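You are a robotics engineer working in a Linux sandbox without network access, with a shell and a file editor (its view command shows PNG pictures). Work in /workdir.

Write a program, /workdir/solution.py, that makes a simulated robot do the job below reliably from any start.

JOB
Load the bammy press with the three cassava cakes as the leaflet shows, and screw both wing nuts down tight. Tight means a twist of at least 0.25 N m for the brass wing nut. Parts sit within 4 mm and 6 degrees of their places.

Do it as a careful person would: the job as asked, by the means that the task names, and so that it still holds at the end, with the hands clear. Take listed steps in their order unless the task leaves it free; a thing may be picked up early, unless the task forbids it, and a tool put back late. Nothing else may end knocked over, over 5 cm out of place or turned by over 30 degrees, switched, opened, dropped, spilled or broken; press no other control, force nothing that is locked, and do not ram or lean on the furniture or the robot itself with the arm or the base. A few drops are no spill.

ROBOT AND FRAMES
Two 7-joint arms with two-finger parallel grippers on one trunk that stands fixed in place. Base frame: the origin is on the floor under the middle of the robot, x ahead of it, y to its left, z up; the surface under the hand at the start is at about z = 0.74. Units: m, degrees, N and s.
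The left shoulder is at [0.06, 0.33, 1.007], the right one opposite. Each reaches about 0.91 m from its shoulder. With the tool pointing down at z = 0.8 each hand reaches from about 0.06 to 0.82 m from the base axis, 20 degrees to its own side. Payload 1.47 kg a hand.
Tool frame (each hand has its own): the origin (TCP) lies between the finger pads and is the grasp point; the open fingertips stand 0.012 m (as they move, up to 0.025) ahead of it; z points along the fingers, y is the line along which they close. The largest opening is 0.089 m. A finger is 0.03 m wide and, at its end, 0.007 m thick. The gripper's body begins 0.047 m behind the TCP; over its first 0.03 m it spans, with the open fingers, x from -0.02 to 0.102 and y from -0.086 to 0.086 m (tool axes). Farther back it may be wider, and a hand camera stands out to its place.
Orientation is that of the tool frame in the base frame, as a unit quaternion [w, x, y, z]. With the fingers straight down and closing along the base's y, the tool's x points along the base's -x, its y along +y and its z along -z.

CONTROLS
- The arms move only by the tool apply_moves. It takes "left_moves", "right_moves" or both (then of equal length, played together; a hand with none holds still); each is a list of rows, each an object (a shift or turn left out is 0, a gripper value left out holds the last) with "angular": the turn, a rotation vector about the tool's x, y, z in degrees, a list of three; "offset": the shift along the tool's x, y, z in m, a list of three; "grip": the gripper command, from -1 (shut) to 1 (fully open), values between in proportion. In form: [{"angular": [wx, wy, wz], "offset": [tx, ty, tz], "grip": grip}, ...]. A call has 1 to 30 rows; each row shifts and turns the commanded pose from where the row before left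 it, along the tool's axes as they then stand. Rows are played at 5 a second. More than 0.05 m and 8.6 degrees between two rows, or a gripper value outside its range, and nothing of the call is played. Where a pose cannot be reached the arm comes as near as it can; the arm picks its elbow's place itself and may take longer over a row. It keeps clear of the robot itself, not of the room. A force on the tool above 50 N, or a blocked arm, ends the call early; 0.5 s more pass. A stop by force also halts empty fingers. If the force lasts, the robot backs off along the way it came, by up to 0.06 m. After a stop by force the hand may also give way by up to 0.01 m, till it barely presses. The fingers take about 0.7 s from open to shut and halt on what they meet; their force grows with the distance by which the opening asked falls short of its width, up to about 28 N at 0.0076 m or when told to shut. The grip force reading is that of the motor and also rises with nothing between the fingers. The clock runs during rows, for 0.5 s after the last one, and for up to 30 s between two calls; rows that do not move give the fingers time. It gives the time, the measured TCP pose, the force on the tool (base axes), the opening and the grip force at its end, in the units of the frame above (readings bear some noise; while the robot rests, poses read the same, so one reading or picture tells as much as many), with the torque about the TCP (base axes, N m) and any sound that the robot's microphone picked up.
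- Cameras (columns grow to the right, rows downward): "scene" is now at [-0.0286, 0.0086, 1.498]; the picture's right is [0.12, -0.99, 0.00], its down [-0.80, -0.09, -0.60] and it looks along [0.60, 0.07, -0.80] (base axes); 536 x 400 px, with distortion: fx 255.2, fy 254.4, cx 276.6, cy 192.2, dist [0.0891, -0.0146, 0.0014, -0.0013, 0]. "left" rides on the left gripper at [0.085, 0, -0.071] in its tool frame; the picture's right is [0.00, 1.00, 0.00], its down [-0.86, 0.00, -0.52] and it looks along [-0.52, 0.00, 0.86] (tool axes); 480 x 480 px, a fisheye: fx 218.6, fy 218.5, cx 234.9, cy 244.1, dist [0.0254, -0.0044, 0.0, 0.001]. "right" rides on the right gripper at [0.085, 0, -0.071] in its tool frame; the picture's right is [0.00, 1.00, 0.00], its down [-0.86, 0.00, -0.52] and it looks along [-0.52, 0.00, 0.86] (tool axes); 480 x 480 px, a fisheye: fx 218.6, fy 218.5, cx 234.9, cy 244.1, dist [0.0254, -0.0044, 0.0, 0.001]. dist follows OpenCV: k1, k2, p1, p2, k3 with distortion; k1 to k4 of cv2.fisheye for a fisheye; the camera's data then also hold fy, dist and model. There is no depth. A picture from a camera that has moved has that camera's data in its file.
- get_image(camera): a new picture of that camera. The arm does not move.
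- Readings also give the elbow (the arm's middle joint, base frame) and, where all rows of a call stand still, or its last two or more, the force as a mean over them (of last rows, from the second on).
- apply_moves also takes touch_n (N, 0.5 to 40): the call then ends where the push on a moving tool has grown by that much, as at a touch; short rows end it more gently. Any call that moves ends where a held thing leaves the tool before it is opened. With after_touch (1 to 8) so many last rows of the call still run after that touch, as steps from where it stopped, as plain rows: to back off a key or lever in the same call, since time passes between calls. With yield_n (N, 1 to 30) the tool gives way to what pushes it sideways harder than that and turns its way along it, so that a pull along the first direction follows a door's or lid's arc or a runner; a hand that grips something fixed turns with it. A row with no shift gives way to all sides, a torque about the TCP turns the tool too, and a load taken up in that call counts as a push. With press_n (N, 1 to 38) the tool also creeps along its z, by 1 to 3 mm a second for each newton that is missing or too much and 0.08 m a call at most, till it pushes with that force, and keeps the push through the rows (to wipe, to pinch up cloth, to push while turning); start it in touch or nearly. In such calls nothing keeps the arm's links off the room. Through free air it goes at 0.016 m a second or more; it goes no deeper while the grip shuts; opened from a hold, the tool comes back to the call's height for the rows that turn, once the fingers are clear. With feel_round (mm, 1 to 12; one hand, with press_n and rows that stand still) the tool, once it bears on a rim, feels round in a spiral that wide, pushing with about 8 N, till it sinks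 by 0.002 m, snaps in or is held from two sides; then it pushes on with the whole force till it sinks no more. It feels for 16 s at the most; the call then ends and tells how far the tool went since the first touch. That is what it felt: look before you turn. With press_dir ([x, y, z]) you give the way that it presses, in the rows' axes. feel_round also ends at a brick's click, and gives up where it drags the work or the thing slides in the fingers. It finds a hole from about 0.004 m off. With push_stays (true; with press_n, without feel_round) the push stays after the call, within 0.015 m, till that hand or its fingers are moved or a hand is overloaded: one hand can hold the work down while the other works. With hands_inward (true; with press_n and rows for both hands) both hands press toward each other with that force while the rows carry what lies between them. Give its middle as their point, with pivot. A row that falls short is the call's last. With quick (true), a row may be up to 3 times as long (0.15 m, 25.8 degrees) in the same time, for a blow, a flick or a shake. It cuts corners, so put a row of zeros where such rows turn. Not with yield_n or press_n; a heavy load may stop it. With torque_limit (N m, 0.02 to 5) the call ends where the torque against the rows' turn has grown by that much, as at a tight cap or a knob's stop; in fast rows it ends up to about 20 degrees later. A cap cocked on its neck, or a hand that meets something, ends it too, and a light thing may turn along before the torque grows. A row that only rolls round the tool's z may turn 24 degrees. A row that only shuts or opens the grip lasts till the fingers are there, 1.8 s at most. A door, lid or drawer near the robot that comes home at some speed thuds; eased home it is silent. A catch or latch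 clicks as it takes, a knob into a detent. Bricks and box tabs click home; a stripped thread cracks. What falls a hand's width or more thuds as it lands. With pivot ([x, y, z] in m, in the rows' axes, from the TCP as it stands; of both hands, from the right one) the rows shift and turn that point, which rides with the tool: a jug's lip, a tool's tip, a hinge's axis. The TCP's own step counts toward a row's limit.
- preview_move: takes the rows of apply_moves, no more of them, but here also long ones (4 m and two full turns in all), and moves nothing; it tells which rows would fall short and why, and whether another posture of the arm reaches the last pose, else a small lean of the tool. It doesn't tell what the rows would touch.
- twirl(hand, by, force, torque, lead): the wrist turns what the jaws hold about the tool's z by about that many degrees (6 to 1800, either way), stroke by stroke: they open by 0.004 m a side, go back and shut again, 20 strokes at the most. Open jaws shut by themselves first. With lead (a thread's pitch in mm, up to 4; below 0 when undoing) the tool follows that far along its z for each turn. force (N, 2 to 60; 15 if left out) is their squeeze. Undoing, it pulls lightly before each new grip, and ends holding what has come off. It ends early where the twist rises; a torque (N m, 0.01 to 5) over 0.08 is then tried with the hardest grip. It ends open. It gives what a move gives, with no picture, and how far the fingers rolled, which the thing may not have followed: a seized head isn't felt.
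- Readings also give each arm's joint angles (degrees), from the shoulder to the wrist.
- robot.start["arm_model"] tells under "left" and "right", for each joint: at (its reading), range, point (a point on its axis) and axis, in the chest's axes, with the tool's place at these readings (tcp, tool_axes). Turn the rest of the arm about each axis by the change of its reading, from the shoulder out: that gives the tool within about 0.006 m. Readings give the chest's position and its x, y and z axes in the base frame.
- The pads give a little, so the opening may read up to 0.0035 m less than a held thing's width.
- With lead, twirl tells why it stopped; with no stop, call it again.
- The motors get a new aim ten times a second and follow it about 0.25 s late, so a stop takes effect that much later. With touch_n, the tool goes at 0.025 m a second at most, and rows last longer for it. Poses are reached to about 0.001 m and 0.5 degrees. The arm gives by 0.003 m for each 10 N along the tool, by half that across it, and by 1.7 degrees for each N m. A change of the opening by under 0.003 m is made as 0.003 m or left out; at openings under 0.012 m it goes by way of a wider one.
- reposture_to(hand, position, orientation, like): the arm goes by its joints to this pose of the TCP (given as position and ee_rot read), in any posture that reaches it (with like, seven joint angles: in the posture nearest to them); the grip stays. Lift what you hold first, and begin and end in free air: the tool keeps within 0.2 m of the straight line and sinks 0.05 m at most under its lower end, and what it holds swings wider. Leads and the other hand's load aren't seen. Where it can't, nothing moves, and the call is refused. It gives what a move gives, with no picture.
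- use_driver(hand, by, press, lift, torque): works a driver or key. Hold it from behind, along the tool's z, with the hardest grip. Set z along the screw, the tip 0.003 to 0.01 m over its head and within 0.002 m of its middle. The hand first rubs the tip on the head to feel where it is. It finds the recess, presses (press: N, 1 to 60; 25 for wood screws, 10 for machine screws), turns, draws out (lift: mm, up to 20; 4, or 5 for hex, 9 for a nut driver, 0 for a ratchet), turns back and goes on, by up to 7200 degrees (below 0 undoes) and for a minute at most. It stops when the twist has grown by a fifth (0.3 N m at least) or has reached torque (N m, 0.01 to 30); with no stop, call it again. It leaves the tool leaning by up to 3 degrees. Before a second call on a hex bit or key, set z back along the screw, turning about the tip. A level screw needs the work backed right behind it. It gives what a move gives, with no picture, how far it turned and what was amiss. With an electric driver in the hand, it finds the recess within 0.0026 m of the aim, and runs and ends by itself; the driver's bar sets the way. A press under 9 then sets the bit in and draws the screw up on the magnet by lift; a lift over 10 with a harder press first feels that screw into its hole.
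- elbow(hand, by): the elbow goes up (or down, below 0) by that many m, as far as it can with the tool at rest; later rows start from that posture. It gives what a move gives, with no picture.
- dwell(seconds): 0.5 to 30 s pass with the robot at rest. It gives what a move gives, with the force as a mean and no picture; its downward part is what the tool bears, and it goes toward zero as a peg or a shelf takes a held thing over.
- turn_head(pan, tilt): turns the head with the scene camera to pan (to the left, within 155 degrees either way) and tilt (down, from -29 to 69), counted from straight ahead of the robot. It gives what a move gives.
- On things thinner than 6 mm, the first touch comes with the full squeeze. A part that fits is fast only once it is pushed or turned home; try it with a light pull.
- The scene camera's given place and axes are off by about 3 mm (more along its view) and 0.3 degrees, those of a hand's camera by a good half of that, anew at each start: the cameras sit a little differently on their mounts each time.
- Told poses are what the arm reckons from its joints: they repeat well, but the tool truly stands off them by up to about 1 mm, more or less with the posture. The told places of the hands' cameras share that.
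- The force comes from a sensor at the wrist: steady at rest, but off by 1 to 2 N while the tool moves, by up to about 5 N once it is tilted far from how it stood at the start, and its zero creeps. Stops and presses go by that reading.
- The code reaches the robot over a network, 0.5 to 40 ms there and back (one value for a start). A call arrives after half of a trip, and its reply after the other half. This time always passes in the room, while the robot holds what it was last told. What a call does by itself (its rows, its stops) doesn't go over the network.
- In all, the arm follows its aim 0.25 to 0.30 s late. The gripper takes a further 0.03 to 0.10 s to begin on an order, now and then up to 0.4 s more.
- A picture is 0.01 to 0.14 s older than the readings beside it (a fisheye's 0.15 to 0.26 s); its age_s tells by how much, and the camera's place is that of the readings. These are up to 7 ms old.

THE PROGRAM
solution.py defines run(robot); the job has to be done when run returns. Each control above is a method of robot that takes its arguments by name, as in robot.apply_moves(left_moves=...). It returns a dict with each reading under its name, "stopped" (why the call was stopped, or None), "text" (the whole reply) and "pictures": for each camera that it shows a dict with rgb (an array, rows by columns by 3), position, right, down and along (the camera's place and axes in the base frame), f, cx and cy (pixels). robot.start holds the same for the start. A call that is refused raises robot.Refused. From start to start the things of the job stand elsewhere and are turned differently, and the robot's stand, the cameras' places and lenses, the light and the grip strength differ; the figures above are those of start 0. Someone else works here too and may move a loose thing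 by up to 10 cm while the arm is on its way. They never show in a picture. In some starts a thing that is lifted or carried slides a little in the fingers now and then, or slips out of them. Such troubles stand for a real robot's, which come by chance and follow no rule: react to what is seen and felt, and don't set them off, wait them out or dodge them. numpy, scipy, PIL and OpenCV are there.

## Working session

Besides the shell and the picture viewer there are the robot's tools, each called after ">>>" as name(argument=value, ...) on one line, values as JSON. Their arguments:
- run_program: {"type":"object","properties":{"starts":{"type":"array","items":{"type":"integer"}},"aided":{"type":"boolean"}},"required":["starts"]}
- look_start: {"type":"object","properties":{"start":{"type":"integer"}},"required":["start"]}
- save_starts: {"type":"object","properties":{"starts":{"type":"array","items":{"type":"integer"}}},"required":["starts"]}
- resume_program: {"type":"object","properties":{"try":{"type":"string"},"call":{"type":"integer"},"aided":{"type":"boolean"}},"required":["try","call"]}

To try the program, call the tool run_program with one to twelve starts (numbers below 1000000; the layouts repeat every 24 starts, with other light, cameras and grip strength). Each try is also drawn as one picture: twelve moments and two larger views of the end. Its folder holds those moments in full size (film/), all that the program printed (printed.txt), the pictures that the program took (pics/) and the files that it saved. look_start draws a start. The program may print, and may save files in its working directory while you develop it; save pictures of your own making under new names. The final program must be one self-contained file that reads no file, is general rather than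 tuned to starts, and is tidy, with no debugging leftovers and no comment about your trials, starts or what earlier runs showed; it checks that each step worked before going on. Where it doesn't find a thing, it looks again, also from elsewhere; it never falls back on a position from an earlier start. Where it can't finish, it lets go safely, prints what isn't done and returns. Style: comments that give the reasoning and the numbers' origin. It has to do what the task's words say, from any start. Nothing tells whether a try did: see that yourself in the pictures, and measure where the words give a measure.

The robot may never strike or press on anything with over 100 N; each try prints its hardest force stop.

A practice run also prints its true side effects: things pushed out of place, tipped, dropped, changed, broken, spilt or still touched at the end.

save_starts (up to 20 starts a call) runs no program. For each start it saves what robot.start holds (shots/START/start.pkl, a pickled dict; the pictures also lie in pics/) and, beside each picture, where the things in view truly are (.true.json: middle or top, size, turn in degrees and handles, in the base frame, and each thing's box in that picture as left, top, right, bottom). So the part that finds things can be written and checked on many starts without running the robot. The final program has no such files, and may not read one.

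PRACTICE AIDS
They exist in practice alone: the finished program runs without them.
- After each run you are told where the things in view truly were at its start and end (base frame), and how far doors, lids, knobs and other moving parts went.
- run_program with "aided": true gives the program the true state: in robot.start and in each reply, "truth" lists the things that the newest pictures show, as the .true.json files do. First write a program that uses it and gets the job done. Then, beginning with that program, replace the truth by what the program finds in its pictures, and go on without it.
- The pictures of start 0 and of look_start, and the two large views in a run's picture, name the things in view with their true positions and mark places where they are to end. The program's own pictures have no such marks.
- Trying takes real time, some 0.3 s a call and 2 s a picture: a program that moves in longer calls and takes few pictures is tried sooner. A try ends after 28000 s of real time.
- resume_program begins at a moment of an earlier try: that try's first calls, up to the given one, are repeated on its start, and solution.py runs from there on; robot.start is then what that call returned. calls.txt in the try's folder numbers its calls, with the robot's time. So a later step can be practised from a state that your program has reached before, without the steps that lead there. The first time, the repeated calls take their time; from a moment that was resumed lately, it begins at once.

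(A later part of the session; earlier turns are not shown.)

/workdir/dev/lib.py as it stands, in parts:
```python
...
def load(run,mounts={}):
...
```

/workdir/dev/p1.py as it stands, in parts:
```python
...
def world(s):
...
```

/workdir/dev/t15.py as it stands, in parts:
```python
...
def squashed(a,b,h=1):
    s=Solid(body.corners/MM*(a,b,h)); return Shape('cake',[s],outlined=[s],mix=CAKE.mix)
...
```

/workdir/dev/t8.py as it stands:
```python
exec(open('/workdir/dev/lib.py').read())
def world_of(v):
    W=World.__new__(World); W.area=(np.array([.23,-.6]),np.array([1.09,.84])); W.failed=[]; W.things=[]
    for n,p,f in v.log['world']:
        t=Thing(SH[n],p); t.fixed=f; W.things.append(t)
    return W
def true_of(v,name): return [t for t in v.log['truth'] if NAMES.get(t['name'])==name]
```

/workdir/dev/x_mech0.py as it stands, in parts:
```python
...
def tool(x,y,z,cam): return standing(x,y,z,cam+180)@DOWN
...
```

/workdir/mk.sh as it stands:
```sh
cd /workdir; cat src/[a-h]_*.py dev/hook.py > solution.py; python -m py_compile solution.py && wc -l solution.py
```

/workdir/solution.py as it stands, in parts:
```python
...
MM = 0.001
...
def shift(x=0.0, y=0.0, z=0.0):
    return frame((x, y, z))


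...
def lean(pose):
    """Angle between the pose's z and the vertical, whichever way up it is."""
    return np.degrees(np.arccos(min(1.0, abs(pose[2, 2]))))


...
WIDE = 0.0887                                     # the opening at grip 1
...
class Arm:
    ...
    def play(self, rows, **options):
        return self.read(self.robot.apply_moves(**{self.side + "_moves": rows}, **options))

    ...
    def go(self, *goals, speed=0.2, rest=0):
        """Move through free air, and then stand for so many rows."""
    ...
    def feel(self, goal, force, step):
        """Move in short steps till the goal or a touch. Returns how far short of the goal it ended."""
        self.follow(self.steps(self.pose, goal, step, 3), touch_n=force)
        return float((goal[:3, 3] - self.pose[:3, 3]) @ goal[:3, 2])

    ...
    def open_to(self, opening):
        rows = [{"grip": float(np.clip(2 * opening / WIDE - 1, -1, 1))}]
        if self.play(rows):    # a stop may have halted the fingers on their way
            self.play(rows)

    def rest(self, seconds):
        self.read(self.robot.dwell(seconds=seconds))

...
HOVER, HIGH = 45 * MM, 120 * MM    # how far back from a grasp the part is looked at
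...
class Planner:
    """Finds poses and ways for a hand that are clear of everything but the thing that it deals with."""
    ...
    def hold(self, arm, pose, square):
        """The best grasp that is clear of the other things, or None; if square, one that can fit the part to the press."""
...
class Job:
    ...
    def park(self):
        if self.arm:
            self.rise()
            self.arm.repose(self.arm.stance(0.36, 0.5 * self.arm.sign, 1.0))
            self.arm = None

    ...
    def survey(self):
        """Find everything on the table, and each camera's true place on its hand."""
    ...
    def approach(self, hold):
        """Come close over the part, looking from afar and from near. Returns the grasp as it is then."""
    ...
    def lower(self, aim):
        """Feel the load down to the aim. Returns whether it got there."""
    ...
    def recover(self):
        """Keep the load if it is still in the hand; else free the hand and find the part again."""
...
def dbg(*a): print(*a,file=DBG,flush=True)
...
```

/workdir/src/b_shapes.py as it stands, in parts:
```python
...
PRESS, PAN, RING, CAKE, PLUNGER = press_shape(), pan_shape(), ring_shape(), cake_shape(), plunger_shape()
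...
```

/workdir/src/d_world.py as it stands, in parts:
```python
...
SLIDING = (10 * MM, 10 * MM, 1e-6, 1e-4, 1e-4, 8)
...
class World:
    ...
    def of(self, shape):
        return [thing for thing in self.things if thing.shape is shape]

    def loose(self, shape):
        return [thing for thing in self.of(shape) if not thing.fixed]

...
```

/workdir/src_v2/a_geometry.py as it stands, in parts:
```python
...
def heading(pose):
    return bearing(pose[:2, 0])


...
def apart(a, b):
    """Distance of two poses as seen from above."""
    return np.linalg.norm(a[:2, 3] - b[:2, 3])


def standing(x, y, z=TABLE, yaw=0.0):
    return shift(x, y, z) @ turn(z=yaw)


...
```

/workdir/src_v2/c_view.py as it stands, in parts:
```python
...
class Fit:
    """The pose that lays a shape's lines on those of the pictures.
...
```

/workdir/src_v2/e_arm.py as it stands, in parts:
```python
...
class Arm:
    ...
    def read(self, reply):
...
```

```bash
cd /workdir; cat > dev/t16.py <<'E'
exec(open('/workdir/dev/t15.py').read().split("SQ=")[0])
SQ={b:squashed(1,b) for b in (1,.98,.96,.94,.92,.9)}
V=load('029_start160'); print([t for t in true_of(V[47],'cake')][:1])
for run in sorted(glob.glob('/workdir/runs/029_*'))+['/workdir/runs/028_start121']:
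    run=run.split('/')[-1]; V=load(run); L=open(f'/workdir/runs/{run}/debug.txt').read().split('\n'); kind=None; chat=0
    for l in L:
        if l.startswith('=='): kind=l.split()[1]; chat=0
        if 'left the tool' in l: chat+=1
        m=re.match(r'\s+set down #\d+ t (\d+)',l)
        if m and kind=='cake':
            t0=int(m[1]); i0=max(i for i,v in enumerate(V) if v.log['last']['t']<t0); out=[]; c=None
            for i in range(i0+1,min(i0+40,len(V))):
                v=V[i]
                if v.log['tag']!='examine': continue
                W=world_of(v)
                if c is None:
                    old=world_of(V[i0]); t=max(W.loose(CAKE),key=lambda t:min(apart(t.pose,o.pose) for o in old.of(CAKE))); c=t.middle; yaw=heading(t.pose)
                T=[x for x in true_of(v,'cake') if np.linalg.norm(x['centre']-c)<.012 and x['tilt'] in(0,180)]
                if not T or np.linalg.norm(v.eye-c)>.2: continue
                tr=T[0]['centre']; sc={b:max(Fit([v],s,standing(*tr[:2],tr[2]-.011,y),SLIDING,(4,2.5,2),slop=.6).score for y in range(0,180,30)) for b,s in SQ.items()}
                b=max(sc,key=sc.get); out.append('%ds:%.2f(%.2f/%.2f)'%(v.log['last']['t']-t0,b,sc[b],sc[1]))
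            print(run[4:],'chatter',chat,*out)
E
python dev/t16.py
```

```text
[{'name': 'cassava cake', 'centre': [0.469, 0.223, 0.751], 'size': [0.05, 0.05, 0.022], 'yaw': -48.0, 'tilt': 0, 'foot_top_z': [0.74, 0.762]}]
start145 chatter 1 12s:0.96(0.90/0.62)
start146 chatter 0 15s:1.00(0.84/0.84)
start146 chatter 0 11s:1.00(0.88/0.88)
start147 chatter 0 17s:1.00(0.80/0.80)
start148 chatter 0 17s:1.00(0.88/0.88)
start154 chatter 0 15s:1.00(0.84/0.84)
start154 chatter 2 15s:0.96(0.86/0.56)
start155 chatter 1 17s:0.98(0.84/0.76)
start160 chatter 1 17s:0.96(0.86/0.62) 45s:0.96(0.86/0.50)
start160 chatter 0 12s:0.96(0.86/0.50)
start121 chatter 0 17s:1.00(0.88/0.88) 121s:0.96(0.83/0.62)
start121 chatter 0 12s:0.96(0.83/0.62)
start121 chatter 1 11s:0.98(0.80/0.56)
start121 chatter 1 17s:0.94(0.93/0.52) 38s:0.94(0.94/0.62) 54s:0.94(0.74/0.52)
```

```bash
cd /workdir; cat dev/x_dent.py | head -60; for d in $(grep -l "x_dent\|def trial\|dent test" runs/*/solution.py 2>/dev/null | head -3); do echo $d; done; python - <<'E'
import glob,re,collections
out=[]
for f in sorted(glob.glob('runs/02[0189]_*/debug.txt')):
    s=''; st=0; n=0; side=''; sq=[]
    for l in open(f):
        if l.startswith('=='): side=('L' if ' left' in l else 'R'); kind=l.split()[1]
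        if re.match(r'\s+down',l): st=0; n=0
        if 'STOPPED' in l and 'left the tool' in l: st+=1
        if re.match(r'\s+closing',l): n+=1
        m=re.match(r'\s+shut #\d+ t \d+ w (\S+) sq (\S+)',l)
        if m and n: s+=side.lower() if not st else side; n=0
        elif m and kind=='ring': sq.append(float(m[2]))
    out.append('%s %s %.0f'%(f[5:17].strip('/').replace('_start','.'),s,sum(sq)/max(1,len(sq))))
print(' | '.join(out))
E
```

```text
def run(robot):
    side = 'left'
    key=side+'_moves'
    for w in (39,36,33,70):
        r=robot.apply_moves(**{key:[{"grip":2*w/88.7-1}]}); print(w,r[side+'_gripper_width'],r[side+'_grasp_force'])
        r=robot.dwell(seconds=2); print('   ',r[side+'_gripper_width'],r[side+'_grasp_force'])
    robot.apply_moves(**{key:[{"offset":[0,0,-.03]}]*3})
020.72 lrr 28 | 020.73 LRrR 28 | 020.75 RrRRr 28 | 020.77 LLR 28 | 020.78 rlrlr 28 | 020.79 LRRL 27 | 020.80 LLr 28 | 020.81 RRRrR 28 | 020.83 rlrr 24 | 020.84 rRrr 28 | 020.85 lrr 20 | 020.86 lRr 22 | 021.72 lrr 28 | 021.78 rlrLr 28 | 021.79 LRrL 27 | 021.84 rrRr 28 | 021.87 rrrr 28 | 021.88 rlrlr 28 | 021.89 LLr 28 | 021.90 lrrrl 28 | 021.92 rrrr 28 | 021.93 lrr 28 | 021.94 rrRL 28 | 021.95 RRRR 28 | 028.120  24 | 028.121 rRlRllRRLR 28 | 028.122 RLlrRr 27 | 028.123 rlrrrll 22 | 028.124 llllrr 28 | 028.125 Llr 27 | 028.126 rllrllrr 28 | 028.127 lrrl 28 | 028.128  22 | 028.129  28 | 028.130  0 | 028.131 rlrr 28 | 029.144 lrr 28 | 029.145 LrRr 28 | 029.146 rlrrr 28 | 029.147 rrrl 28 | 029.148 lLrL 28 | 029.149 llr 28 | 029.152 rlr 28 | 029.154 LrLRl 28 | 029.155 Rlrr 28 | 029.160 RlL 28 | 029.162 LRR 28 | 029.163 Rrr 23
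```

```bash
cd /workdir; cat > dev/x_chat.py <<'E'

# ---- dev: ways of closing on a cake
BASE=[52,48.67,45.33,42]
VARS={'base':dict(steps=BASE),'s1':dict(steps=[53.2,50.1,47.0,43.9]),'s2':dict(steps=[54.2,51.1,48.0,44.9]),'dwell':dict(steps=BASE,dwell=1),
 'rise':dict(steps=BASE,rise=.7),'high':dict(steps=BASE,dz=5),'low':dict(steps=BASE,dz=-4),'direct':dict(steps=[52,44]),'rows':dict(steps=BASE,rise=.01)}
def _run(robot):
    job=Job(robot); job.survey(); rng=np.random.default_rng(int(robot.start['pictures']['scene']['rgb'].sum())); n=0; done=[]
    for attempt in range(6):
        cakes=[c for c in job.world.loose(CAKE) if lean(c.pose)<2 and all(apart(c.pose,d)>.02 for d in done)]
        try:
            if job.part: job.recover(); continue
            if not cakes: break
            cake=cakes[0]; done.append(cake.pose); P=Planner(job.world,cake)
            holds=[h for h in (P.hold(a,cake.pose,True) for a in job.arms) if h]
            if not holds: continue
            job.part=cake; hold=job.approach(min(holds,key=lambda h:h.cost)); arm=hold.arm; arm.feel(hold.tool,5,4*MM); dent=0
            for name in list(rng.permutation(list(VARS)))+list(rng.permutation(list(VARS))):
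                v=VARS[name]; off=rng.normal(0,.8)
                arm.go(shift(z=v.get('dz',0)*MM)@hold.tool@shift(y=off*MM),speed=.05); log=[]; stops=0
                for k,w in enumerate(v['steps']):
                    row={'grip':2*(w-dent)*MM/WIDE-1}
                    rows=[dict(row,offset=[0,0,-v['rise']*MM*(k>1)-1e-5]),{},{},{}] if 'rise' in v else [row]
                    s=arm.play(rows); log.append('%.1f/%.1f%s'%(arm.opening*1e3+dent,arm.squeeze,'!'*bool(s)))
                    if s: stops+=1; arm.play([row])
                    if v.get('dwell'): arm.rest(v['dwell'])
                R=[]
                for k in range(4): arm.rest(.6); R.append((arm.opening*1e3,arm.squeeze))
                w0=np.mean([w+s/.53 for w,s in R[1:]])
                dbg('TRIAL',name,arm.side,'stops',stops,'off %.1f dent %.1f w0 %.1f Fz %.1f'%(off,dent,w0,arm.force[2]),*log,'|',*['%.1f/%.1f'%r for r in R])
                if stops or w0<48.2-dent: dent=float(np.clip(49.4-w0,dent,12))
                arm.open_to(hold.opening)
            arm.go(hold.tool@shift(z=-HOVER)); job.part=None
        except Trouble as t: dbg('!!',t)
    job.park()
E
sh mk.sh; cat dev/x_chat.py >> solution.py; python -m py_compile solution.py
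```

```text
1764 solution.py
```

>>> run_program(starts=[73,79,81,95,121,122,154,160], aided=true)

```text
start 73: the program ran to its end; ended at 602 s after 490 calls; force stops 0; side effects: bammy cake1 broken; bammy cake2 broken; picture: runs/030_start73/film.png
truly, at the start (base frame, m): drip pan middle [0.585, 0.39, 0.749], turned 82.0 degrees; pierced ring middle [0.725, 0.614, 0.759], turned -43.0 degrees; cassava cake middle [0.775, -0.106, 0.751], turned 117.0 degrees; wooden plunger middle [0.708, -0.403, 0.763], turned 81.0 degrees; pierced ring middle [0.776, 0.465, 0.759], turned 56.0 degrees; cassava cake middle [0.462, 0.035, 0.751], turned -8.0 degrees; wooden plunger middle [0.638, -0.315, 0.763], turned -8.0 degrees; pierced ring middle [0.359, 0.252, 0.759], turned 174.0 degrees; cassava cake middle [0.632, -0.198, 0.751], turned 47.0 degrees; wooden plunger middle [0.519, -0.453, 0.763], turned -17.0 degrees; press bar middle [0.77, 0.18, 0.751], turned -80.0 degrees; brass wing nut middle [0.478, 0.165, 0.752], turned 105.0 degrees; brass wing nut middle [0.364, 0.022, 0.752], turned 63.0 degrees; cassava board middle [0.538, -0.265, 0.746], turned -90.0 degrees
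truly, at the end (base frame, m): drip pan middle [0.585, 0.39, 0.749], turned 82.0 degrees; pierced ring middle [0.725, 0.614, 0.759], turned -43.0 degrees; cassava cake middle [0.775, -0.106, 0.751], turned 117.0 degrees; wooden plunger middle [0.708, -0.403, 0.763], turned 81.0 degrees; pierced ring middle [0.776, 0.465, 0.759], turned 56.0 degrees; cassava cake middle [0.461, 0.037, 0.751], turned -7.0 degrees; wooden plunger middle [0.638, -0.315, 0.763], turned -8.0 degrees; pierced ring middle [0.359, 0.252, 0.759], turned 174.0 degrees; cassava cake middle [0.633, -0.199, 0.751], turned 48.0 degrees; wooden plunger middle [0.519, -0.453, 0.763], turned -17.0 degrees; press bar middle [0.77, 0.18, 0.751], turned -80.0 degrees; brass wing nut middle [0.478, 0.165, 0.752], turned 105.0 degrees; brass wing nut middle [0.364, 0.022, 0.752], turned 63.0 degrees; cassava board middle [0.538, -0.265, 0.746], turned -90.0 degrees
real time 800 pictures 20

start 79: the program ran to its end; ended at 565 s after 472 calls; force stops 0; side effects: bammy cake0 broken; bammy cake1 broken; picture: runs/030_start79/film.png
truly, at the start (base frame, m): drip pan middle [0.378, 0.271, 0.749], turned -92.0 degrees; pierced ring middle [0.81, 0.59, 0.759], turned -153.0 degrees; cassava cake middle [0.487, -0.004, 0.751], turned -42.0 degrees; wooden plunger middle [0.811, -0.083, 0.763], turned 95.0 degrees; pierced ring middle [0.559, 0.369, 0.759], turned 58.0 degrees; cassava cake middle [0.755, -0.322, 0.751], turned 23.0 degrees; wooden plunger middle [0.659, -0.327, 0.763], turned -66.0 degrees; pierced ring middle [0.723, 0.308, 0.759], turned -141.0 degrees; cassava cake middle [0.591, -0.233, 0.759], turned -5.0 degrees; wooden plunger middle [0.337, -0.14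, 0.763], turned -61.0 degrees; press bar middle [0.71, 0.078, 0.751], turned -81.0 degrees; brass wing nut middle [0.701, 0.393, 0.752], turned -134.0 degrees; brass wing nut middle [0.66, -0.145, 0.752], turned 18.0 degrees; cassava board middle [0.537, -0.218, 0.746], turned -90.0 degrees
truly, at the end (base frame, m): drip pan middle [0.378, 0.271, 0.749], turned -92.0 degrees; pierced ring middle [0.81, 0.59, 0.759], turned -153.0 degrees; cassava cake middle [0.488, -0.003, 0.751], turned -48.0 degrees; wooden plunger middle [0.811, -0.083, 0.763], turned 95.0 degrees; pierced ring middle [0.559, 0.369, 0.759], turned 58.0 degrees; cassava cake middle [0.757, -0.321, 0.751], turned 25.0 degrees; wooden plunger middle [0.659, -0.327, 0.763], turned -66.0 degrees; pierced ring middle [0.723, 0.308, 0.759], turned -141.0 degrees; cassava cake middle [0.591, -0.233, 0.759], turned -5.0 degrees; wooden plunger middle [0.337, -0.14, 0.763], turned -61.0 degrees; press bar middle [0.71, 0.078, 0.751], turned -81.0 degrees; brass wing nut middle [0.701, 0.393, 0.752], turned -134.0 degrees; brass wing nut middle [0.66, -0.145, 0.752], turned 18.0 degrees; cassava board middle [0.537, -0.218, 0.746], turned -90.0 degrees
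real time 737 pictures 20

start 81: the program ran to its end; ended at 102 s after 57 calls; force stops 0; side effects: none; picture: runs/030_start81/film.png
truly, at the start (base frame, m): drip pan middle [0.54, 0.501, 0.749], turned 59.0 degrees; pierced ring middle [0.79, 0.545, 0.759], turned 58.0 degrees; cassava cake middle [0.499, -0.12, 0.758], turned 32.0 degrees; wooden plunger middle [0.705, -0.305, 0.763], turned 100.0 degrees; pierced ring middle [0.724, 0.361, 0.759], turned -41.0 degrees; cassava cake middle [0.594, -0.163, 0.758], turned 33.0 degrees; wooden plunger middle [0.317, -0.145, 0.763], turned -51.0 degrees; pierced ring middle [0.412, 0.046, 0.759], turned -86.0 degrees; cassava cake middle [0.568, -0.392, 0.763], turned -170.0 degrees; wooden plunger middle [0.766, -0.108, 0.763], turned -73.0 degrees; press bar middle [0.738, 0.115, 0.751], turned -83.0 degrees; brass wing nut middle [0.585, 0.303, 0.752], turned 11.0 degrees; brass wing nut middle [0.74, -0.228, 0.752], turned 2.0 degrees; cassava board middle [0.538, -0.265, 0.746], turned -90.0 degrees
truly, at the end (base frame, m): drip pan middle [0.54, 0.501, 0.749], turned 59.0 degrees; pierced ring middle [0.79, 0.545, 0.759], turned 58.0 degrees; cassava cake middle [0.499, -0.12, 0.758], turned 32.0 degrees; wooden plunger middle [0.705, -0.305, 0.763], turned 100.0 degrees; pierced ring middle [0.724, 0.361, 0.759], turned -41.0 degrees; cassava cake middle [0.594, -0.163, 0.758], turned 33.0 degrees; wooden plunger middle [0.317, -0.145, 0.763], turned -51.0 degrees; pierced ring middle [0.412, 0.046, 0.759], turned -86.0 degrees; cassava cake middle [0.568, -0.392, 0.763], turned -170.0 degrees; wooden plunger middle [0.766, -0.108, 0.763], turned -73.0 degrees;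 press bar middle [0.738, 0.115, 0.751], turned -83.0 degrees; brass wing nut middle [0.585, 0.303, 0.752], turned 11.0 degrees; brass wing nut middle [0.74, -0.228, 0.752], turned 2.0 degrees; cassava board middle [0.538, -0.265, 0.746], turned -90.0 degrees
real time 155 pictures 16

start 95: the program ran to its end; ended at 606 s after 490 calls; force stops 0; side effects: bammy cake0 broken; bammy cake1 broken; picture: runs/030_start95/film.png
truly, at the start (base frame, m): drip pan middle [0.431, 0.373, 0.749], turned 81.0 degrees; pierced ring middle [0.689, 0.528, 0.759], turned 70.0 degrees; cassava cake middle [0.746, -0.391, 0.751], turned 179.0 degrees; wooden plunger middle [0.477, -0.149, 0.763], turned 21.0 degrees; pierced ring middle [0.796, 0.36, 0.759], turned -5.0 degrees; cassava cake middle [0.567, -0.474, 0.763], turned -80.0 degrees; wooden plunger middle [0.363, -0.254, 0.763], turned 168.0 degrees; pierced ring middle [0.569, 0.377, 0.759], turned 97.0 degrees; cassava cake middle [0.832, -0.251, 0.751], turned -144.0 degrees; wooden plunger middle [0.745, -0.299, 0.763], turned -52.0 degrees; press bar middle [0.723, 0.058, 0.751], turned 96.0 degrees; brass wing nut middle [0.645, 0.333, 0.752], turned 21.0 degrees; brass wing nut middle [0.825, 0.098, 0.752], turned -39.0 degrees
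truly, at the end (base frame, m): drip pan middle [0.431, 0.373, 0.749], turned 81.0 degrees; pierced ring middle [0.689, 0.528, 0.759], turned 70.0 degrees; cassava cake middle [0.745, -0.39, 0.751], turned -175.0 degrees; wooden plunger middle [0.477, -0.149, 0.763], turned 21.0 degrees; pierced ring middle [0.796, 0.36, 0.759], turned -5.0 degrees; cassava cake middle [0.568, -0.473, 0.763], turned -86.0 degrees; wooden plunger middle [0.363, -0.254, 0.763], turned 168.0 degrees; pierced ring middle [0.569, 0.377, 0.759], turned 97.0 degrees; cassava cake middle [0.832, -0.251, 0.751], turned -144.0 degrees; wooden plunger middle [0.745, -0.299, 0.763], turned -52.0 degrees; press bar middle [0.723, 0.058, 0.751], turned 96.0 degrees; brass wing nut middle [0.645, 0.333, 0.752], turned 21.0 degrees; brass wing nut middle [0.825, 0.098, 0.752], turned -39.0 degrees; cassava board middle [0.57, -0.347, 0.746], turned -90.0 degrees
real time 753 pictures 20

start 121: the program ran to its end; ended at 588 s after 482 calls; force stops 0; side effects: bammy cake1 broken; bammy cake2 broken; picture: runs/030_start121/film.png
truly, at the start (base frame, m): drip pan middle [0.585, 0.39, 0.749], turned 82.0 degrees; pierced ring middle [0.725, 0.614, 0.759], turned -43.0 degrees; cassava cake middle [0.775, -0.106, 0.751], turned 117.0 degrees; wooden plunger middle [0.708, -0.403, 0.763], turned 81.0 degrees; pierced ring middle [0.776, 0.465, 0.759], turned 56.0 degrees; cassava cake middle [0.462, 0.035, 0.751], turned -8.0 degrees; wooden plunger middle [0.638, -0.315, 0.763], turned -8.0 degrees; pierced ring middle [0.359, 0.252, 0.759], turned 174.0 degrees; cassava cake middle [0.632, -0.198, 0.751], turned 47.0 degrees; wooden plunger middle [0.519, -0.453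, 0.763], turned -17.0 degrees; press bar middle [0.77, 0.18, 0.751], turned -80.0 degrees; brass wing nut middle [0.478, 0.165, 0.752], turned 105.0 degrees; brass wing nut middle [0.364, 0.022, 0.752], turned 63.0 degrees; cassava board middle [0.538, -0.265, 0.746], turned -90.0 degrees
truly, at the end (base frame, m): drip pan middle [0.585, 0.39, 0.749], turned 82.0 degrees; pierced ring middle [0.725, 0.614, 0.759], turned -43.0 degrees; cassava cake middle [0.775, -0.106, 0.751], turned 117.0 degrees; wooden plunger middle [0.708, -0.403, 0.763], turned 81.0 degrees; pierced ring middle [0.776, 0.465, 0.759], turned 56.0 degrees; cassava cake middle [0.465, 0.035, 0.751], turned -4.0 degrees; wooden plunger middle [0.638, -0.315, 0.763], turned -8.0 degrees; pierced ring middle [0.359, 0.252, 0.759], turned 174.0 degrees; cassava cake middle [0.636, -0.2, 0.751], turned 49.0 degrees; wooden plunger middle [0.519, -0.453, 0.763], turned -17.0 degrees; press bar middle [0.77, 0.18, 0.751], turned -80.0 degrees; brass wing nut middle [0.478, 0.165, 0.752], turned 105.0 degrees; brass wing nut middle [0.364, 0.022, 0.752], turned 63.0 degrees; cassava board middle [0.538, -0.265, 0.746], turned -90.0 degrees
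real time 769 pictures 20

start 122: the program ran to its end; ended at 340 s after 273 calls; force stops 0; side effects: bammy cake0 broken; picture: runs/030_start122/film.png
truly, at the start (base frame, m): drip pan middle [0.447, 0.215, 0.749], turned 87.0 degrees; pierced ring middle [0.654, 0.481, 0.759], turned -117.0 degrees; cassava cake middle [0.496, -0.429, 0.751], turned -131.0 degrees; wooden plunger middle [0.639, -0.535, 0.763], turned -31.0 degrees; pierced ring middle [0.903, 0.302, 0.759], turned 136.0 degrees; cassava cake middle [0.761, -0.469, 0.751], turned -51.0 degrees; wooden plunger middle [0.444, -0.024, 0.763], turned -60.0 degrees; pierced ring middle [0.572, 0.257, 0.759], turned -127.0 degrees; cassava cake middle [0.694, -0.187, 0.757], turned 136.0 degrees; wooden plunger middle [0.91, -0.353, 0.763], turned 42.0 degrees; press bar middle [0.742, 0.043, 0.751], turned 86.0 degrees; brass wing nut middle [0.783, 0.274, 0.752], turned -150.0 degrees; brass wing nut middle [0.769, -0.317, 0.752], turned -168.0 degrees; cassava board middle [0.623, -0.31, 0.746], turned -93.0 degrees
truly, at the end (base frame, m): drip pan middle [0.447, 0.215, 0.749], turned 87.0 degrees; pierced ring middle [0.654, 0.481, 0.759], turned -117.0 degrees; cassava cake middle [0.472, -0.379, 0.751], turned -132.0 degrees; wooden plunger middle [0.639, -0.535, 0.763], turned -31.0 degrees; pierced ring middle [0.903, 0.302, 0.759], turned 136.0 degrees; cassava cake middle [0.761, -0.469, 0.751], turned -51.0 degrees; wooden plunger middle [0.444, -0.024, 0.763], turned -60.0 degrees; pierced ring middle [0.572, 0.257, 0.759], turned -127.0 degrees; cassava cake middle [0.694, -0.187, 0.757], turned 136.0 degrees; wooden plunger middle [0.91, -0.353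, 0.763], turned 42.0 degrees; press bar middle [0.742, 0.043, 0.751], turned 86.0 degrees; brass wing nut middle [0.783, 0.274, 0.752], turned -150.0 degrees; brass wing nut middle [0.769, -0.317, 0.752], turned -168.0 degrees; cassava board middle [0.623, -0.31, 0.746], turned -93.0 degrees
real time 441 pictures 20

start 154: the program ran to its end; ended at 359 s after 286 calls; force stops 0; side effects: bammy cake2 broken; picture: runs/030_start154/film.png
truly, at the start (base frame, m): drip pan middle [0.461, 0.3, 0.749], turned 78.0 degrees; pierced ring middle [0.872, 0.451, 0.759], turned 62.0 degrees; cassava cake middle [0.64, -0.044, 0.76], turned -153.0 degrees; wooden plunger middle [0.747, -0.177, 0.763], turned 105.0 degrees; pierced ring middle [0.707, 0.521, 0.759], turned 63.0 degrees; cassava cake middle [0.774, -0.091, 0.751], turned 91.0 degrees; wooden plunger middle [0.514, 0.101, 0.763], turned 12.0 degrees; pierced ring middle [0.53, 0.513, 0.759], turned -173.0 degrees; cassava cake middle [0.538, 0.012, 0.751], turned -125.0 degrees; wooden plunger middle [0.669, -0.371, 0.763], turned 66.0 degrees; press bar middle [0.769, 0.195, 0.751], turned 87.0 degrees; brass wing nut middle [0.682, 0.411, 0.752], turned -138.0 degrees; brass wing nut middle [0.865, -0.148, 0.752], turned -158.0 degrees; cassava board middle [0.591, -0.178, 0.746], turned -97.0 degrees
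truly, at the end (base frame, m): drip pan middle [0.461, 0.3, 0.749], turned 78.0 degrees; pierced ring middle [0.872, 0.451, 0.759], turned 62.0 degrees; cassava cake middle [0.64, -0.044, 0.76], turned -153.0 degrees; wooden plunger middle [0.747, -0.177, 0.763], turned 105.0 degrees; pierced ring middle [0.707, 0.521, 0.759], turned 63.0 degrees; cassava cake middle [0.774, -0.091, 0.751], turned 91.0 degrees; wooden plunger middle [0.514, 0.101, 0.763], turned 12.0 degrees; pierced ring middle [0.53, 0.513, 0.759], turned -173.0 degrees; cassava cake middle [0.483, 0.023, 0.751], turned -116.0 degrees; wooden plunger middle [0.669, -0.371, 0.763], turned 66.0 degrees; press bar middle [0.769, 0.195, 0.751], turned 87.0 degrees; brass wing nut middle [0.682, 0.411, 0.752], turned -138.0 degrees; brass wing nut middle [0.865, -0.148, 0.752], turned -158.0 degrees
real time 455 pictures 20

start 160: the program ran to its end; ended at 826 s after 689 calls; force stops 0; side effects: bammy cake0 broken; bammy cake1 broken; bammy cake2 broken; picture: runs/030_start160/film.png
truly, at the start (base frame, m): drip pan middle [0.492, 0.52, 0.749], turned 15.0 degrees; pierced ring middle [0.727, 0.558, 0.759], turned -152.0 degrees; cassava cake middle [0.686, -0.084, 0.751], turned -110.0 degrees; wooden plunger middle [0.442, 0.081, 0.763], turned -86.0 degrees; pierced ring middle [0.502, 0.685, 0.759], turned -68.0 degrees; cassava cake middle [0.744, -0.209, 0.751], turned -28.0 degrees; wooden plunger middle [0.781, -0.045, 0.763], turned 82.0 degrees; pierced ring middle [0.441, 0.266, 0.759], turned -123.0 degrees; cassava cake middle [0.661, -0.286, 0.751], turned -60.0 degrees; wooden plunger middle [0.696, -0.003, 0.763], turned 178.0 degrees; press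 bar middle [0.767, 0.217, 0.751], turned -96.0 degrees; brass wing nut middle [0.691, 0.437, 0.752], turned -154.0 degrees; brass wing nut middle [0.394, -0.068, 0.752], turned 44.0 degrees; cassava board middle [0.538, -0.115, 0.746], turned -90.0 degrees
truly, at the end (base frame, m): drip pan middle [0.492, 0.52, 0.749], turned 15.0 degrees; pierced ring middle [0.727, 0.558, 0.759], turned -152.0 degrees; cassava cake middle [0.686, -0.082, 0.751], turned -115.0 degrees; wooden plunger middle [0.442, 0.081, 0.763], turned -86.0 degrees; pierced ring middle [0.502, 0.685, 0.759], turned -68.0 degrees; cassava cake middle [0.745, -0.21, 0.751], turned -34.0 degrees; wooden plunger middle [0.781, -0.045, 0.763], turned 82.0 degrees; pierced ring middle [0.441, 0.266, 0.759], turned -123.0 degrees; cassava cake middle [0.661, -0.287, 0.751], turned -57.0 degrees; wooden plunger middle [0.696, -0.003, 0.763], turned 178.0 degrees; press bar middle [0.767, 0.217, 0.751], turned -96.0 degrees; brass wing nut middle [0.691, 0.437, 0.752], turned -154.0 degrees; brass wing nut middle [0.394, -0.068, 0.752], turned 44.0 degrees
real time 1014 pictures 22
```

```bash
cd /workdir; ls; ls runs | tail -8; wc -l src/*.py; cat dev/x_chat.py
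```

```text
__pycache__
dev
mk.sh
pics
runs
shots
solution.py
src
src_old
src_v1
src_v2
start0
t_layout.py
v
030_start121
030_start122
030_start154
030_start160
030_start73
030_start79
030_start81
030_start95
  181 src/a_geometry.py
  128 src/b_shapes.py
  196 src/c_view.py
  255 src/d_world.py
  148 src/e_arm.py
  266 src/f_plan.py
  539 src/g_job.py
 1713 total

# ---- dev: ways of closing on a cake
BASE=[52,48.67,45.33,42]
VARS={'base':dict(steps=BASE),'s1':dict(steps=[53.2,50.1,47.0,43.9]),'s2':dict(steps=[54.2,51.1,48.0,44.9]),'dwell':dict(steps=BASE,dwell=1),
 'rise':dict(steps=BASE,rise=.7),'high':dict(steps=BASE,dz=5),'low':dict(steps=BASE,dz=-4),'direct':dict(steps=[52,44]),'rows':dict(steps=BASE,rise=.01)}
def _run(robot):
    job=Job(robot); job.survey(); rng=np.random.default_rng(int(robot.start['pictures']['scene']['rgb'].sum())); n=0; done=[]
    for attempt in range(6):
        cakes=[c for c in job.world.loose(CAKE) if lean(c.pose)<2 and all(apart(c.pose,d)>.02 for d in done)]
        try:
            if job.part: job.recover(); continue
            if not cakes: break
            cake=cakes[0]; done.append(cake.pose); P=Planner(job.world,cake)
            holds=[h for h in (P.hold(a,cake.pose,True) for a in job.arms) if h]
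            if not holds: continue
            job.part=cake; hold=job.approach(min(holds,key=lambda h:h.cost)); arm=hold.arm; arm.feel(hold.tool,5,4*MM); dent=0
            for name in list(rng.permutation(list(VARS)))+list(rng.permutation(list(VARS))):
                v=VARS[name]; off=rng.normal(0,.8)
                arm.go(shift(z=v.get('dz',0)*MM)@hold.tool@shift(y=off*MM),speed=.05); log=[]; stops=0
                for k,w in enumerate(v['steps']):
                    row={'grip':2*(w-dent)*MM/WIDE-1}
                    rows=[dict(row,offset=[0,0,-v['rise']*MM*(k>1)-1e-5]),{},{},{}] if 'rise' in v else [row]
                    s=arm.play(rows); log.append('%.1f/%.1f%s'%(arm.opening*1e3+dent,arm.squeeze,'!'*bool(s)))
                    if s: stops+=1; arm.play([row])
                    if v.get('dwell'): arm.rest(v['dwell'])
                R=[]
                for k in range(4): arm.rest(.6); R.append((arm.opening*1e3,arm.squeeze))
                w0=np.mean([w+s/.53 for w,s in R[1:]])
                dbg('TRIAL',name,arm.side,'stops',stops,'off %.1f dent %.1f w0 %.1f Fz %.1f'%(off,dent,w0,arm.force[2]),*log,'|',*['%.1f/%.1f'%r for r in R])
                if stops or w0<48.2-dent: dent=float(np.clip(49.4-w0,dent,12))
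                arm.open_to(hold.opening)
            arm.go(hold.tool@shift(z=-HOVER)); job.part=None
        except Trouble as t: dbg('!!',t)
    job.park()
```

```bash
cd /workdir; grep -h TRIAL runs/030_*/debug.txt | head -40; ls runs/030_* | head -30
```

```text
TRIAL s2 left stops 1 off -2.4 dent 0.0 w0 48.0 Fz 0.7 54.0/0.1 50.8/0.0 48.3/1.0 48.1/0.1! | 44.7/2.1 44.7/1.6 44.7/1.6 44.7/2.1
TRIAL dwell left stops 1 off 1.8 dent 1.4 w0 49.7 Fz 2.6 51.8/0.0 51.0/0.0! 45.5/1.8 43.0/4.8 | 41.6/5.0 41.6/3.9 41.6/4.6 41.6/4.4
TRIAL direct left stops 0 off -0.0 dent 1.4 w0 49.6 Fz 2.7 52.6/0.1 45.1/3.2 | 43.7/3.6 43.7/3.4 43.7/3.5 43.7/2.5
TRIAL rise left stops 1 off 0.9 dent 1.4 w0 48.8 Fz 0.1 51.8/0.0 49.5/1.4 46.5/2.2! 43.0/3.9 | 41.6/3.5 41.6/3.9 41.6/3.9 41.6/3.6
TRIAL low left stops 1 off 0.5 dent 1.4 w0 49.3 Fz 0.5 51.8/0.0 49.1/1.2 46.5/6.4! 42.6/4.0 | 41.2/3.9 41.2/4.8 41.2/4.1 41.2/3.9
TRIAL rows left stops 1 off -0.7 dent 1.4 w0 48.0 Fz 0.2 52.2/0.0 48.7/0.8 45.1/2.1 43.8/6.1! | 41.6/3.5 41.6/3.9 41.6/3.1 41.6/3.2
TRIAL base left stops 0 off -0.7 dent 1.4 w0 49.7 Fz 4.7 52.6/0.0 49.1/0.5 44.7/3.4 43.0/4.6 | 41.6/4.5 41.6/4.3 41.6/4.3 41.6/4.2
TRIAL s1 left stops 0 off -1.2 dent 1.4 w0 48.6 Fz 2.5 53.9/0.1 50.1/1.0 46.5/2.0 44.2/3.6 | 42.8/4.1 42.4/3.4 42.4/3.1 42.4/3.4
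TRIAL high left stops 0 off -0.3 dent 1.4 w0 49.9 Fz 2.6 51.8/0.3 47.0/1.4 45.1/2.6 43.0/4.7 | 41.6/4.3 41.6/4.8 41.6/4.1 41.6/4.3
TRIAL s1 left stops 0 off 0.9 dent 1.4 w0 48.3 Fz 0.3 53.5/0.0 50.5/0.2 46.5/1.5 44.7/2.6 | 43.3/3.2 43.3/3.0 43.3/2.9 43.3/2.1
TRIAL direct left stops 1 off -0.8 dent 1.4 w0 46.9 Fz 0.9 52.2/0.0 46.5/1.9! | 42.8/2.7 42.8/2.4 42.8/2.0 42.8/2.1
TRIAL s2 left stops 1 off -0.0 dent 2.5 w0 47.1 Fz 0.3 54.2/0.0 51.2/0.2 47.6/3.2 47.2/5.8! | 43.3/1.6 43.3/2.1 43.3/2.5 43.3/1.5
TRIAL rows left stops 2 off 1.4 dent 2.5 w0 45.1 Fz 0.8 52.5/0.0 48.9/1.1 46.8/2.5! 44.1/6.1! | 39.9/3.0 39.9/2.9 39.9/2.6 39.9/2.8
TRIAL dwell left stops 2 off 2.1 dent 4.3 w0 42.8 Fz 0.4 52.4/0.1 48.6/1.0 48.4/0.6! 45.5/1.5! | 38.0/2.8 38.0/2.7 38.0/2.6 38.0/2.3
TRIAL rise left stops 2 off -0.1 dent 6.6 w0 41.6 Fz 0.5 52.2/0.3 49.0/1.0 46.5/3.0! 45.0/12.0! | 35.9/2.3 35.9/3.0 35.9/3.0 35.9/3.0
TRIAL low left stops 0 off 0.1 dent 7.8 w0 43.5 Fz 0.6 51.9/0.1 49.0/0.8 44.1/3.1 43.1/4.0 | 35.3/4.3 35.3/4.1 35.3/4.5 35.3/4.4
TRIAL base left stops 0 off 0.0 dent 7.8 w0 43.3 Fz 0.4 51.9/0.0 49.0/0.7 45.0/2.8 42.7/4.5 | 34.9/4.6 34.9/4.6 34.9/3.8 34.9/5.0
TRIAL high left stops 2 off 0.1 dent 7.8 w0 40.9 Fz 0.5 52.5/0.1 49.0/0.5 46.2/2.2! 44.1/8.7! | 37.6/8.2 34.4/3.5 34.9/3.1 34.9/3.2
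TRIAL rise right stops 2 off 1.1 dent 0.0 w0 47.2 Fz 0.9 52.1/0.0 49.1/1.2 46.4/1.5! 43.7/2.9! | 42.4/3.1 42.4/3.0 42.4/2.2 42.4/2.4
TRIAL direct right stops 0 off 0.9 dent 2.2 w0 47.3 Fz 2.9 52.2/0.0 44.2/3.3 | 42.0/2.9 42.0/3.1 42.0/2.2 42.0/3.2
TRIAL s1 right stops 0 off -0.2 dent 2.2 w0 47.2 Fz 2.4 53.0/0.0 49.9/0.1 46.9/1.3 44.2/2.9 | 42.0/2.6 42.0/2.3 42.0/3.4 42.0/2.5
TRIAL base right stops 2 off -1.2 dent 2.2 w0 44.6 Fz 0.2 51.8/0.1 49.5/0.5 46.5/2.2! 43.4/8.4! | 40.3/2.2 40.3/2.2 40.3/2.6 40.3/2.0
TRIAL dwell right stops 1 off 2.0 dent 4.8 w0 45.5 Fz 0.3 52.1/0.1 48.9/0.1! 42.8/20.4 43.2/3.8 | 38.4/3.9 38.4/3.8 38.4/3.4 38.4/4.1
TRIAL low right stops 1 off -0.2 dent 4.8 w0 46.6 Fz 0.8 52.1/0.1 48.9/0.2! 44.5/3.1 42.8/3.8 | 38.4/4.1 38.4/4.3 38.4/4.6 38.4/4.2
TRIAL high right stops 1 off 0.7 dent 4.8 w0 42.4 Fz 0.4 51.6/0.1 46.4/17.5 45.5/1.9 45.5/7.5! | 38.0/2.0 38.0/2.6 38.0/1.9 38.0/2.5
TRIAL rows right stops 2 off 0.4 dent 7.0 w0 40.7 Fz 0.7 51.7/0.0 49.0/1.4 48.2/0.3! 44.2/9.7! | 35.7/3.0 35.7/2.8 35.7/2.6 35.7/2.5
TRIAL s2 right stops 0 off -1.3 dent 8.7 w0 40.5 Fz 0.1 54.3/0.1 51.5/0.1 45.4/17.7 45.9/1.6 | 37.2/1.8 37.2/2.1 37.2/1.8 36.7/1.6
TRIAL low right stops 0 off 1.6 dent 8.7 w0 40.5 Fz 0.5 52.8/0.0 49.0/0.5 45.0/2.6 44.6/0.0 | 34.0/3.4 34.0/3.5 34.0/3.0 34.0/3.9
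TRIAL s1 right stops 0 off 0.2 dent 8.7 w0 40.7 Fz 1.5 53.0/0.1 50.3/0.0 47.6/0.9 43.1/3.3 | 34.4/3.0 34.4/3.4 34.4/3.0 34.4/3.6
TRIAL high right stops 2 off 0.6 dent 8.7 w0 39.8 Fz -0.2 52.0/0.2 48.6/0.2 45.9/2.4! 43.6/5.5! | 33.6/3.5 33.6/3.4 33.6/3.3 33.6/3.2
TRIAL rows right stops 1 off 0.0 dent 9.6 w0 39.3 Fz 0.2 52.0/0.0 49.3/0.0 45.3/1.9 43.2/7.4! | 33.6/3.5 33.6/2.4 33.6/3.1 33.6/3.5
TRIAL dwell right stops 1 off -0.6 dent 10.1 w0 38.3 Fz 0.6 52.1/0.1 48.5/0.2 46.4/1.1! 40.1/21.8 | 32.3/3.5 32.3/3.2 32.3/3.0 32.3/3.4
TRIAL rise right stops 1 off 0.9 dent 11.1 w0 39.8 Fz 0.2 52.3/0.1 48.7/0.2 46.8/1.6! 42.6/5.2 | 31.5/4.6 31.5/4.0 31.5/4.6 31.5/4.6
TRIAL s2 right stops 1 off 0.1 dent 11.1 w0 37.2 Fz 0.5 54.4/0.1 51.0/0.0 48.7/1.0 47.4/0.5! | 34.4/1.3 34.4/1.7 34.4/1.1 34.4/1.7
TRIAL base right stops 1 off -0.1 dent 12.0 w0 37.7 Fz 0.4 52.3/0.1 48.7/1.0 46.4/2.8! 39.3/1.7 | 30.9/3.0 30.9/3.6 30.9/4.0 30.9/3.2
TRIAL direct right stops 0 off 0.4 dent 12.0 w0 35.8 Fz 0.0 52.3/0.1 43.5/2.8 | 31.5/2.2 31.5/2.3 31.5/2.3 31.5/2.3
TRIAL rows right stops 0 off -0.5 dent 0.0 w0 49.6 Fz 2.5 52.1/0.0 49.3/0.9 44.8/1.5 42.3/4.2 | 42.3/4.0 42.3/3.8 42.3/4.0 42.3/3.8
TRIAL direct right stops 0 off 0.1 dent 0.0 w0 48.1 Fz 0.2 52.1/0.1 44.8/1.7 | 44.8/1.6 44.8/1.9 44.8/1.8 44.8/1.5
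TRIAL s1 right stops 0 off 0.0 dent 1.3 w0 47.8 Fz 0.6 52.8/0.1 50.6/0.6 46.1/2.0 44.1/2.7 | 42.8/2.5 42.8/2.4 42.8/3.0 42.8/2.6
TRIAL rise right stops 2 off -0.1 dent 1.3 w0 49.0 Fz 0.0 52.0/0.0 48.9/0.1! 46.4/2.4! 42.5/3.9 | 41.2/3.6 41.2/4.0 41.2/3.7 41.2/4.7
runs/030_start121:
calls.txt
debug.txt
film
film.png
log.pkl
pics
printed.txt
solution.py

runs/030_start122:
calls.txt
debug.txt
film
film.png
log.pkl
pics
printed.txt
solution.py

runs/030_start154:
calls.txt
debug.txt
film
film.png
log.pkl
pics
printed.txt
solution.py
```

```bash
cd /workdir; cat > dev/t17.py <<'EOF'
import glob,re,collections,numpy as np
S=collections.defaultdict(list)
for d in sorted(glob.glob('runs/030_*')):
    L=[l.split() for l in open(d+'/debug.txt') if l.startswith('TRIAL')]
    prev=None; st=[]
    for i,l in enumerate(L):
        name,side,stops,off,dent,w0=l[1],l[2],int(l[4]),float(l[6]),float(l[8]),float(l[10])
        if i%18==0: prev=49.5
        steps=l[13:l.index('|')]
        mx=max(float(s.rstrip('!').split('/')[1]) for s in steps)
        S[name].append((stops,prev-w0,mx,i%18,dent)); prev=w0; st.append(stops)
    print(d,len(L),np.mean(np.array(st)>0) if st else None)
for n,v in S.items():
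    v=np.array(v); print('%-7s n %d stop-rate %.2f mean growth %.2f  P(growth>1.2) %.2f  P(max>6) %.2f | fresh(<3): n %d stop %.2f growth %.2f'%(n,len(v),(v[:,0]>0).mean(),v[:,1].mean(),(v[:,1]>1.2).mean(),(v[:,2]>6).mean(),(v[:,4]<3).sum(),(v[v[:,4]<3,0]>0).mean(),v[v[:,4]<3,1].mean()))
EOF
python dev/t17.py
```

```text
runs/030_start121 36 0.6388888888888888
runs/030_start122 18 0.4444444444444444
runs/030_start154 18 0.8888888888888888
runs/030_start160 54 0.6296296296296297
runs/030_start73 36 0.6388888888888888
runs/030_start79 36 0.4444444444444444
runs/030_start81 0 None
runs/030_start95 36 0.7777777777777778
s2      n 26 stop-rate 0.65 mean growth 1.12  P(growth>1.2) 0.35  P(max>6) 0.23 | fresh(<3): n 10 stop 0.60 growth 0.65
dwell   n 26 stop-rate 0.92 mean growth 0.47  P(growth>1.2) 0.35  P(max>6) 0.23 | fresh(<3): n 6 stop 1.00 growth 1.33
direct  n 26 stop-rate 0.19 mean growth 0.88  P(growth>1.2) 0.31  P(max>6) 0.08 | fresh(<3): n 7 stop 0.14 growth 1.77
rise    n 26 stop-rate 0.81 mean growth 0.68  P(growth>1.2) 0.35  P(max>6) 0.31 | fresh(<3): n 6 stop 0.67 growth 0.67
low     n 26 stop-rate 0.65 mean growth -0.40  P(growth>1.2) 0.27  P(max>6) 0.38 | fresh(<3): n 6 stop 0.83 growth 1.15
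rows    n 26 stop-rate 0.77 mean growth 0.02  P(growth>1.2) 0.31  P(max>6) 0.54 | fresh(<3): n 7 stop 0.71 growth 1.16
base    n 26 stop-rate 0.54 mean growth 0.22  P(growth>1.2) 0.31  P(max>6) 0.35 | fresh(<3): n 8 stop 0.38 growth 0.38
s1      n 26 stop-rate 0.50 mean growth 1.18  P(growth>1.2) 0.38  P(max>6) 0.19 | fresh(<3): n 10 stop 0.40 growth 0.93
high    n 26 stop-rate 0.65 mean growth 1.19  P(growth>1.2) 0.46  P(max>6) 0.38 | fresh(<3): n 5 stop 0.40 growth -0.98
```

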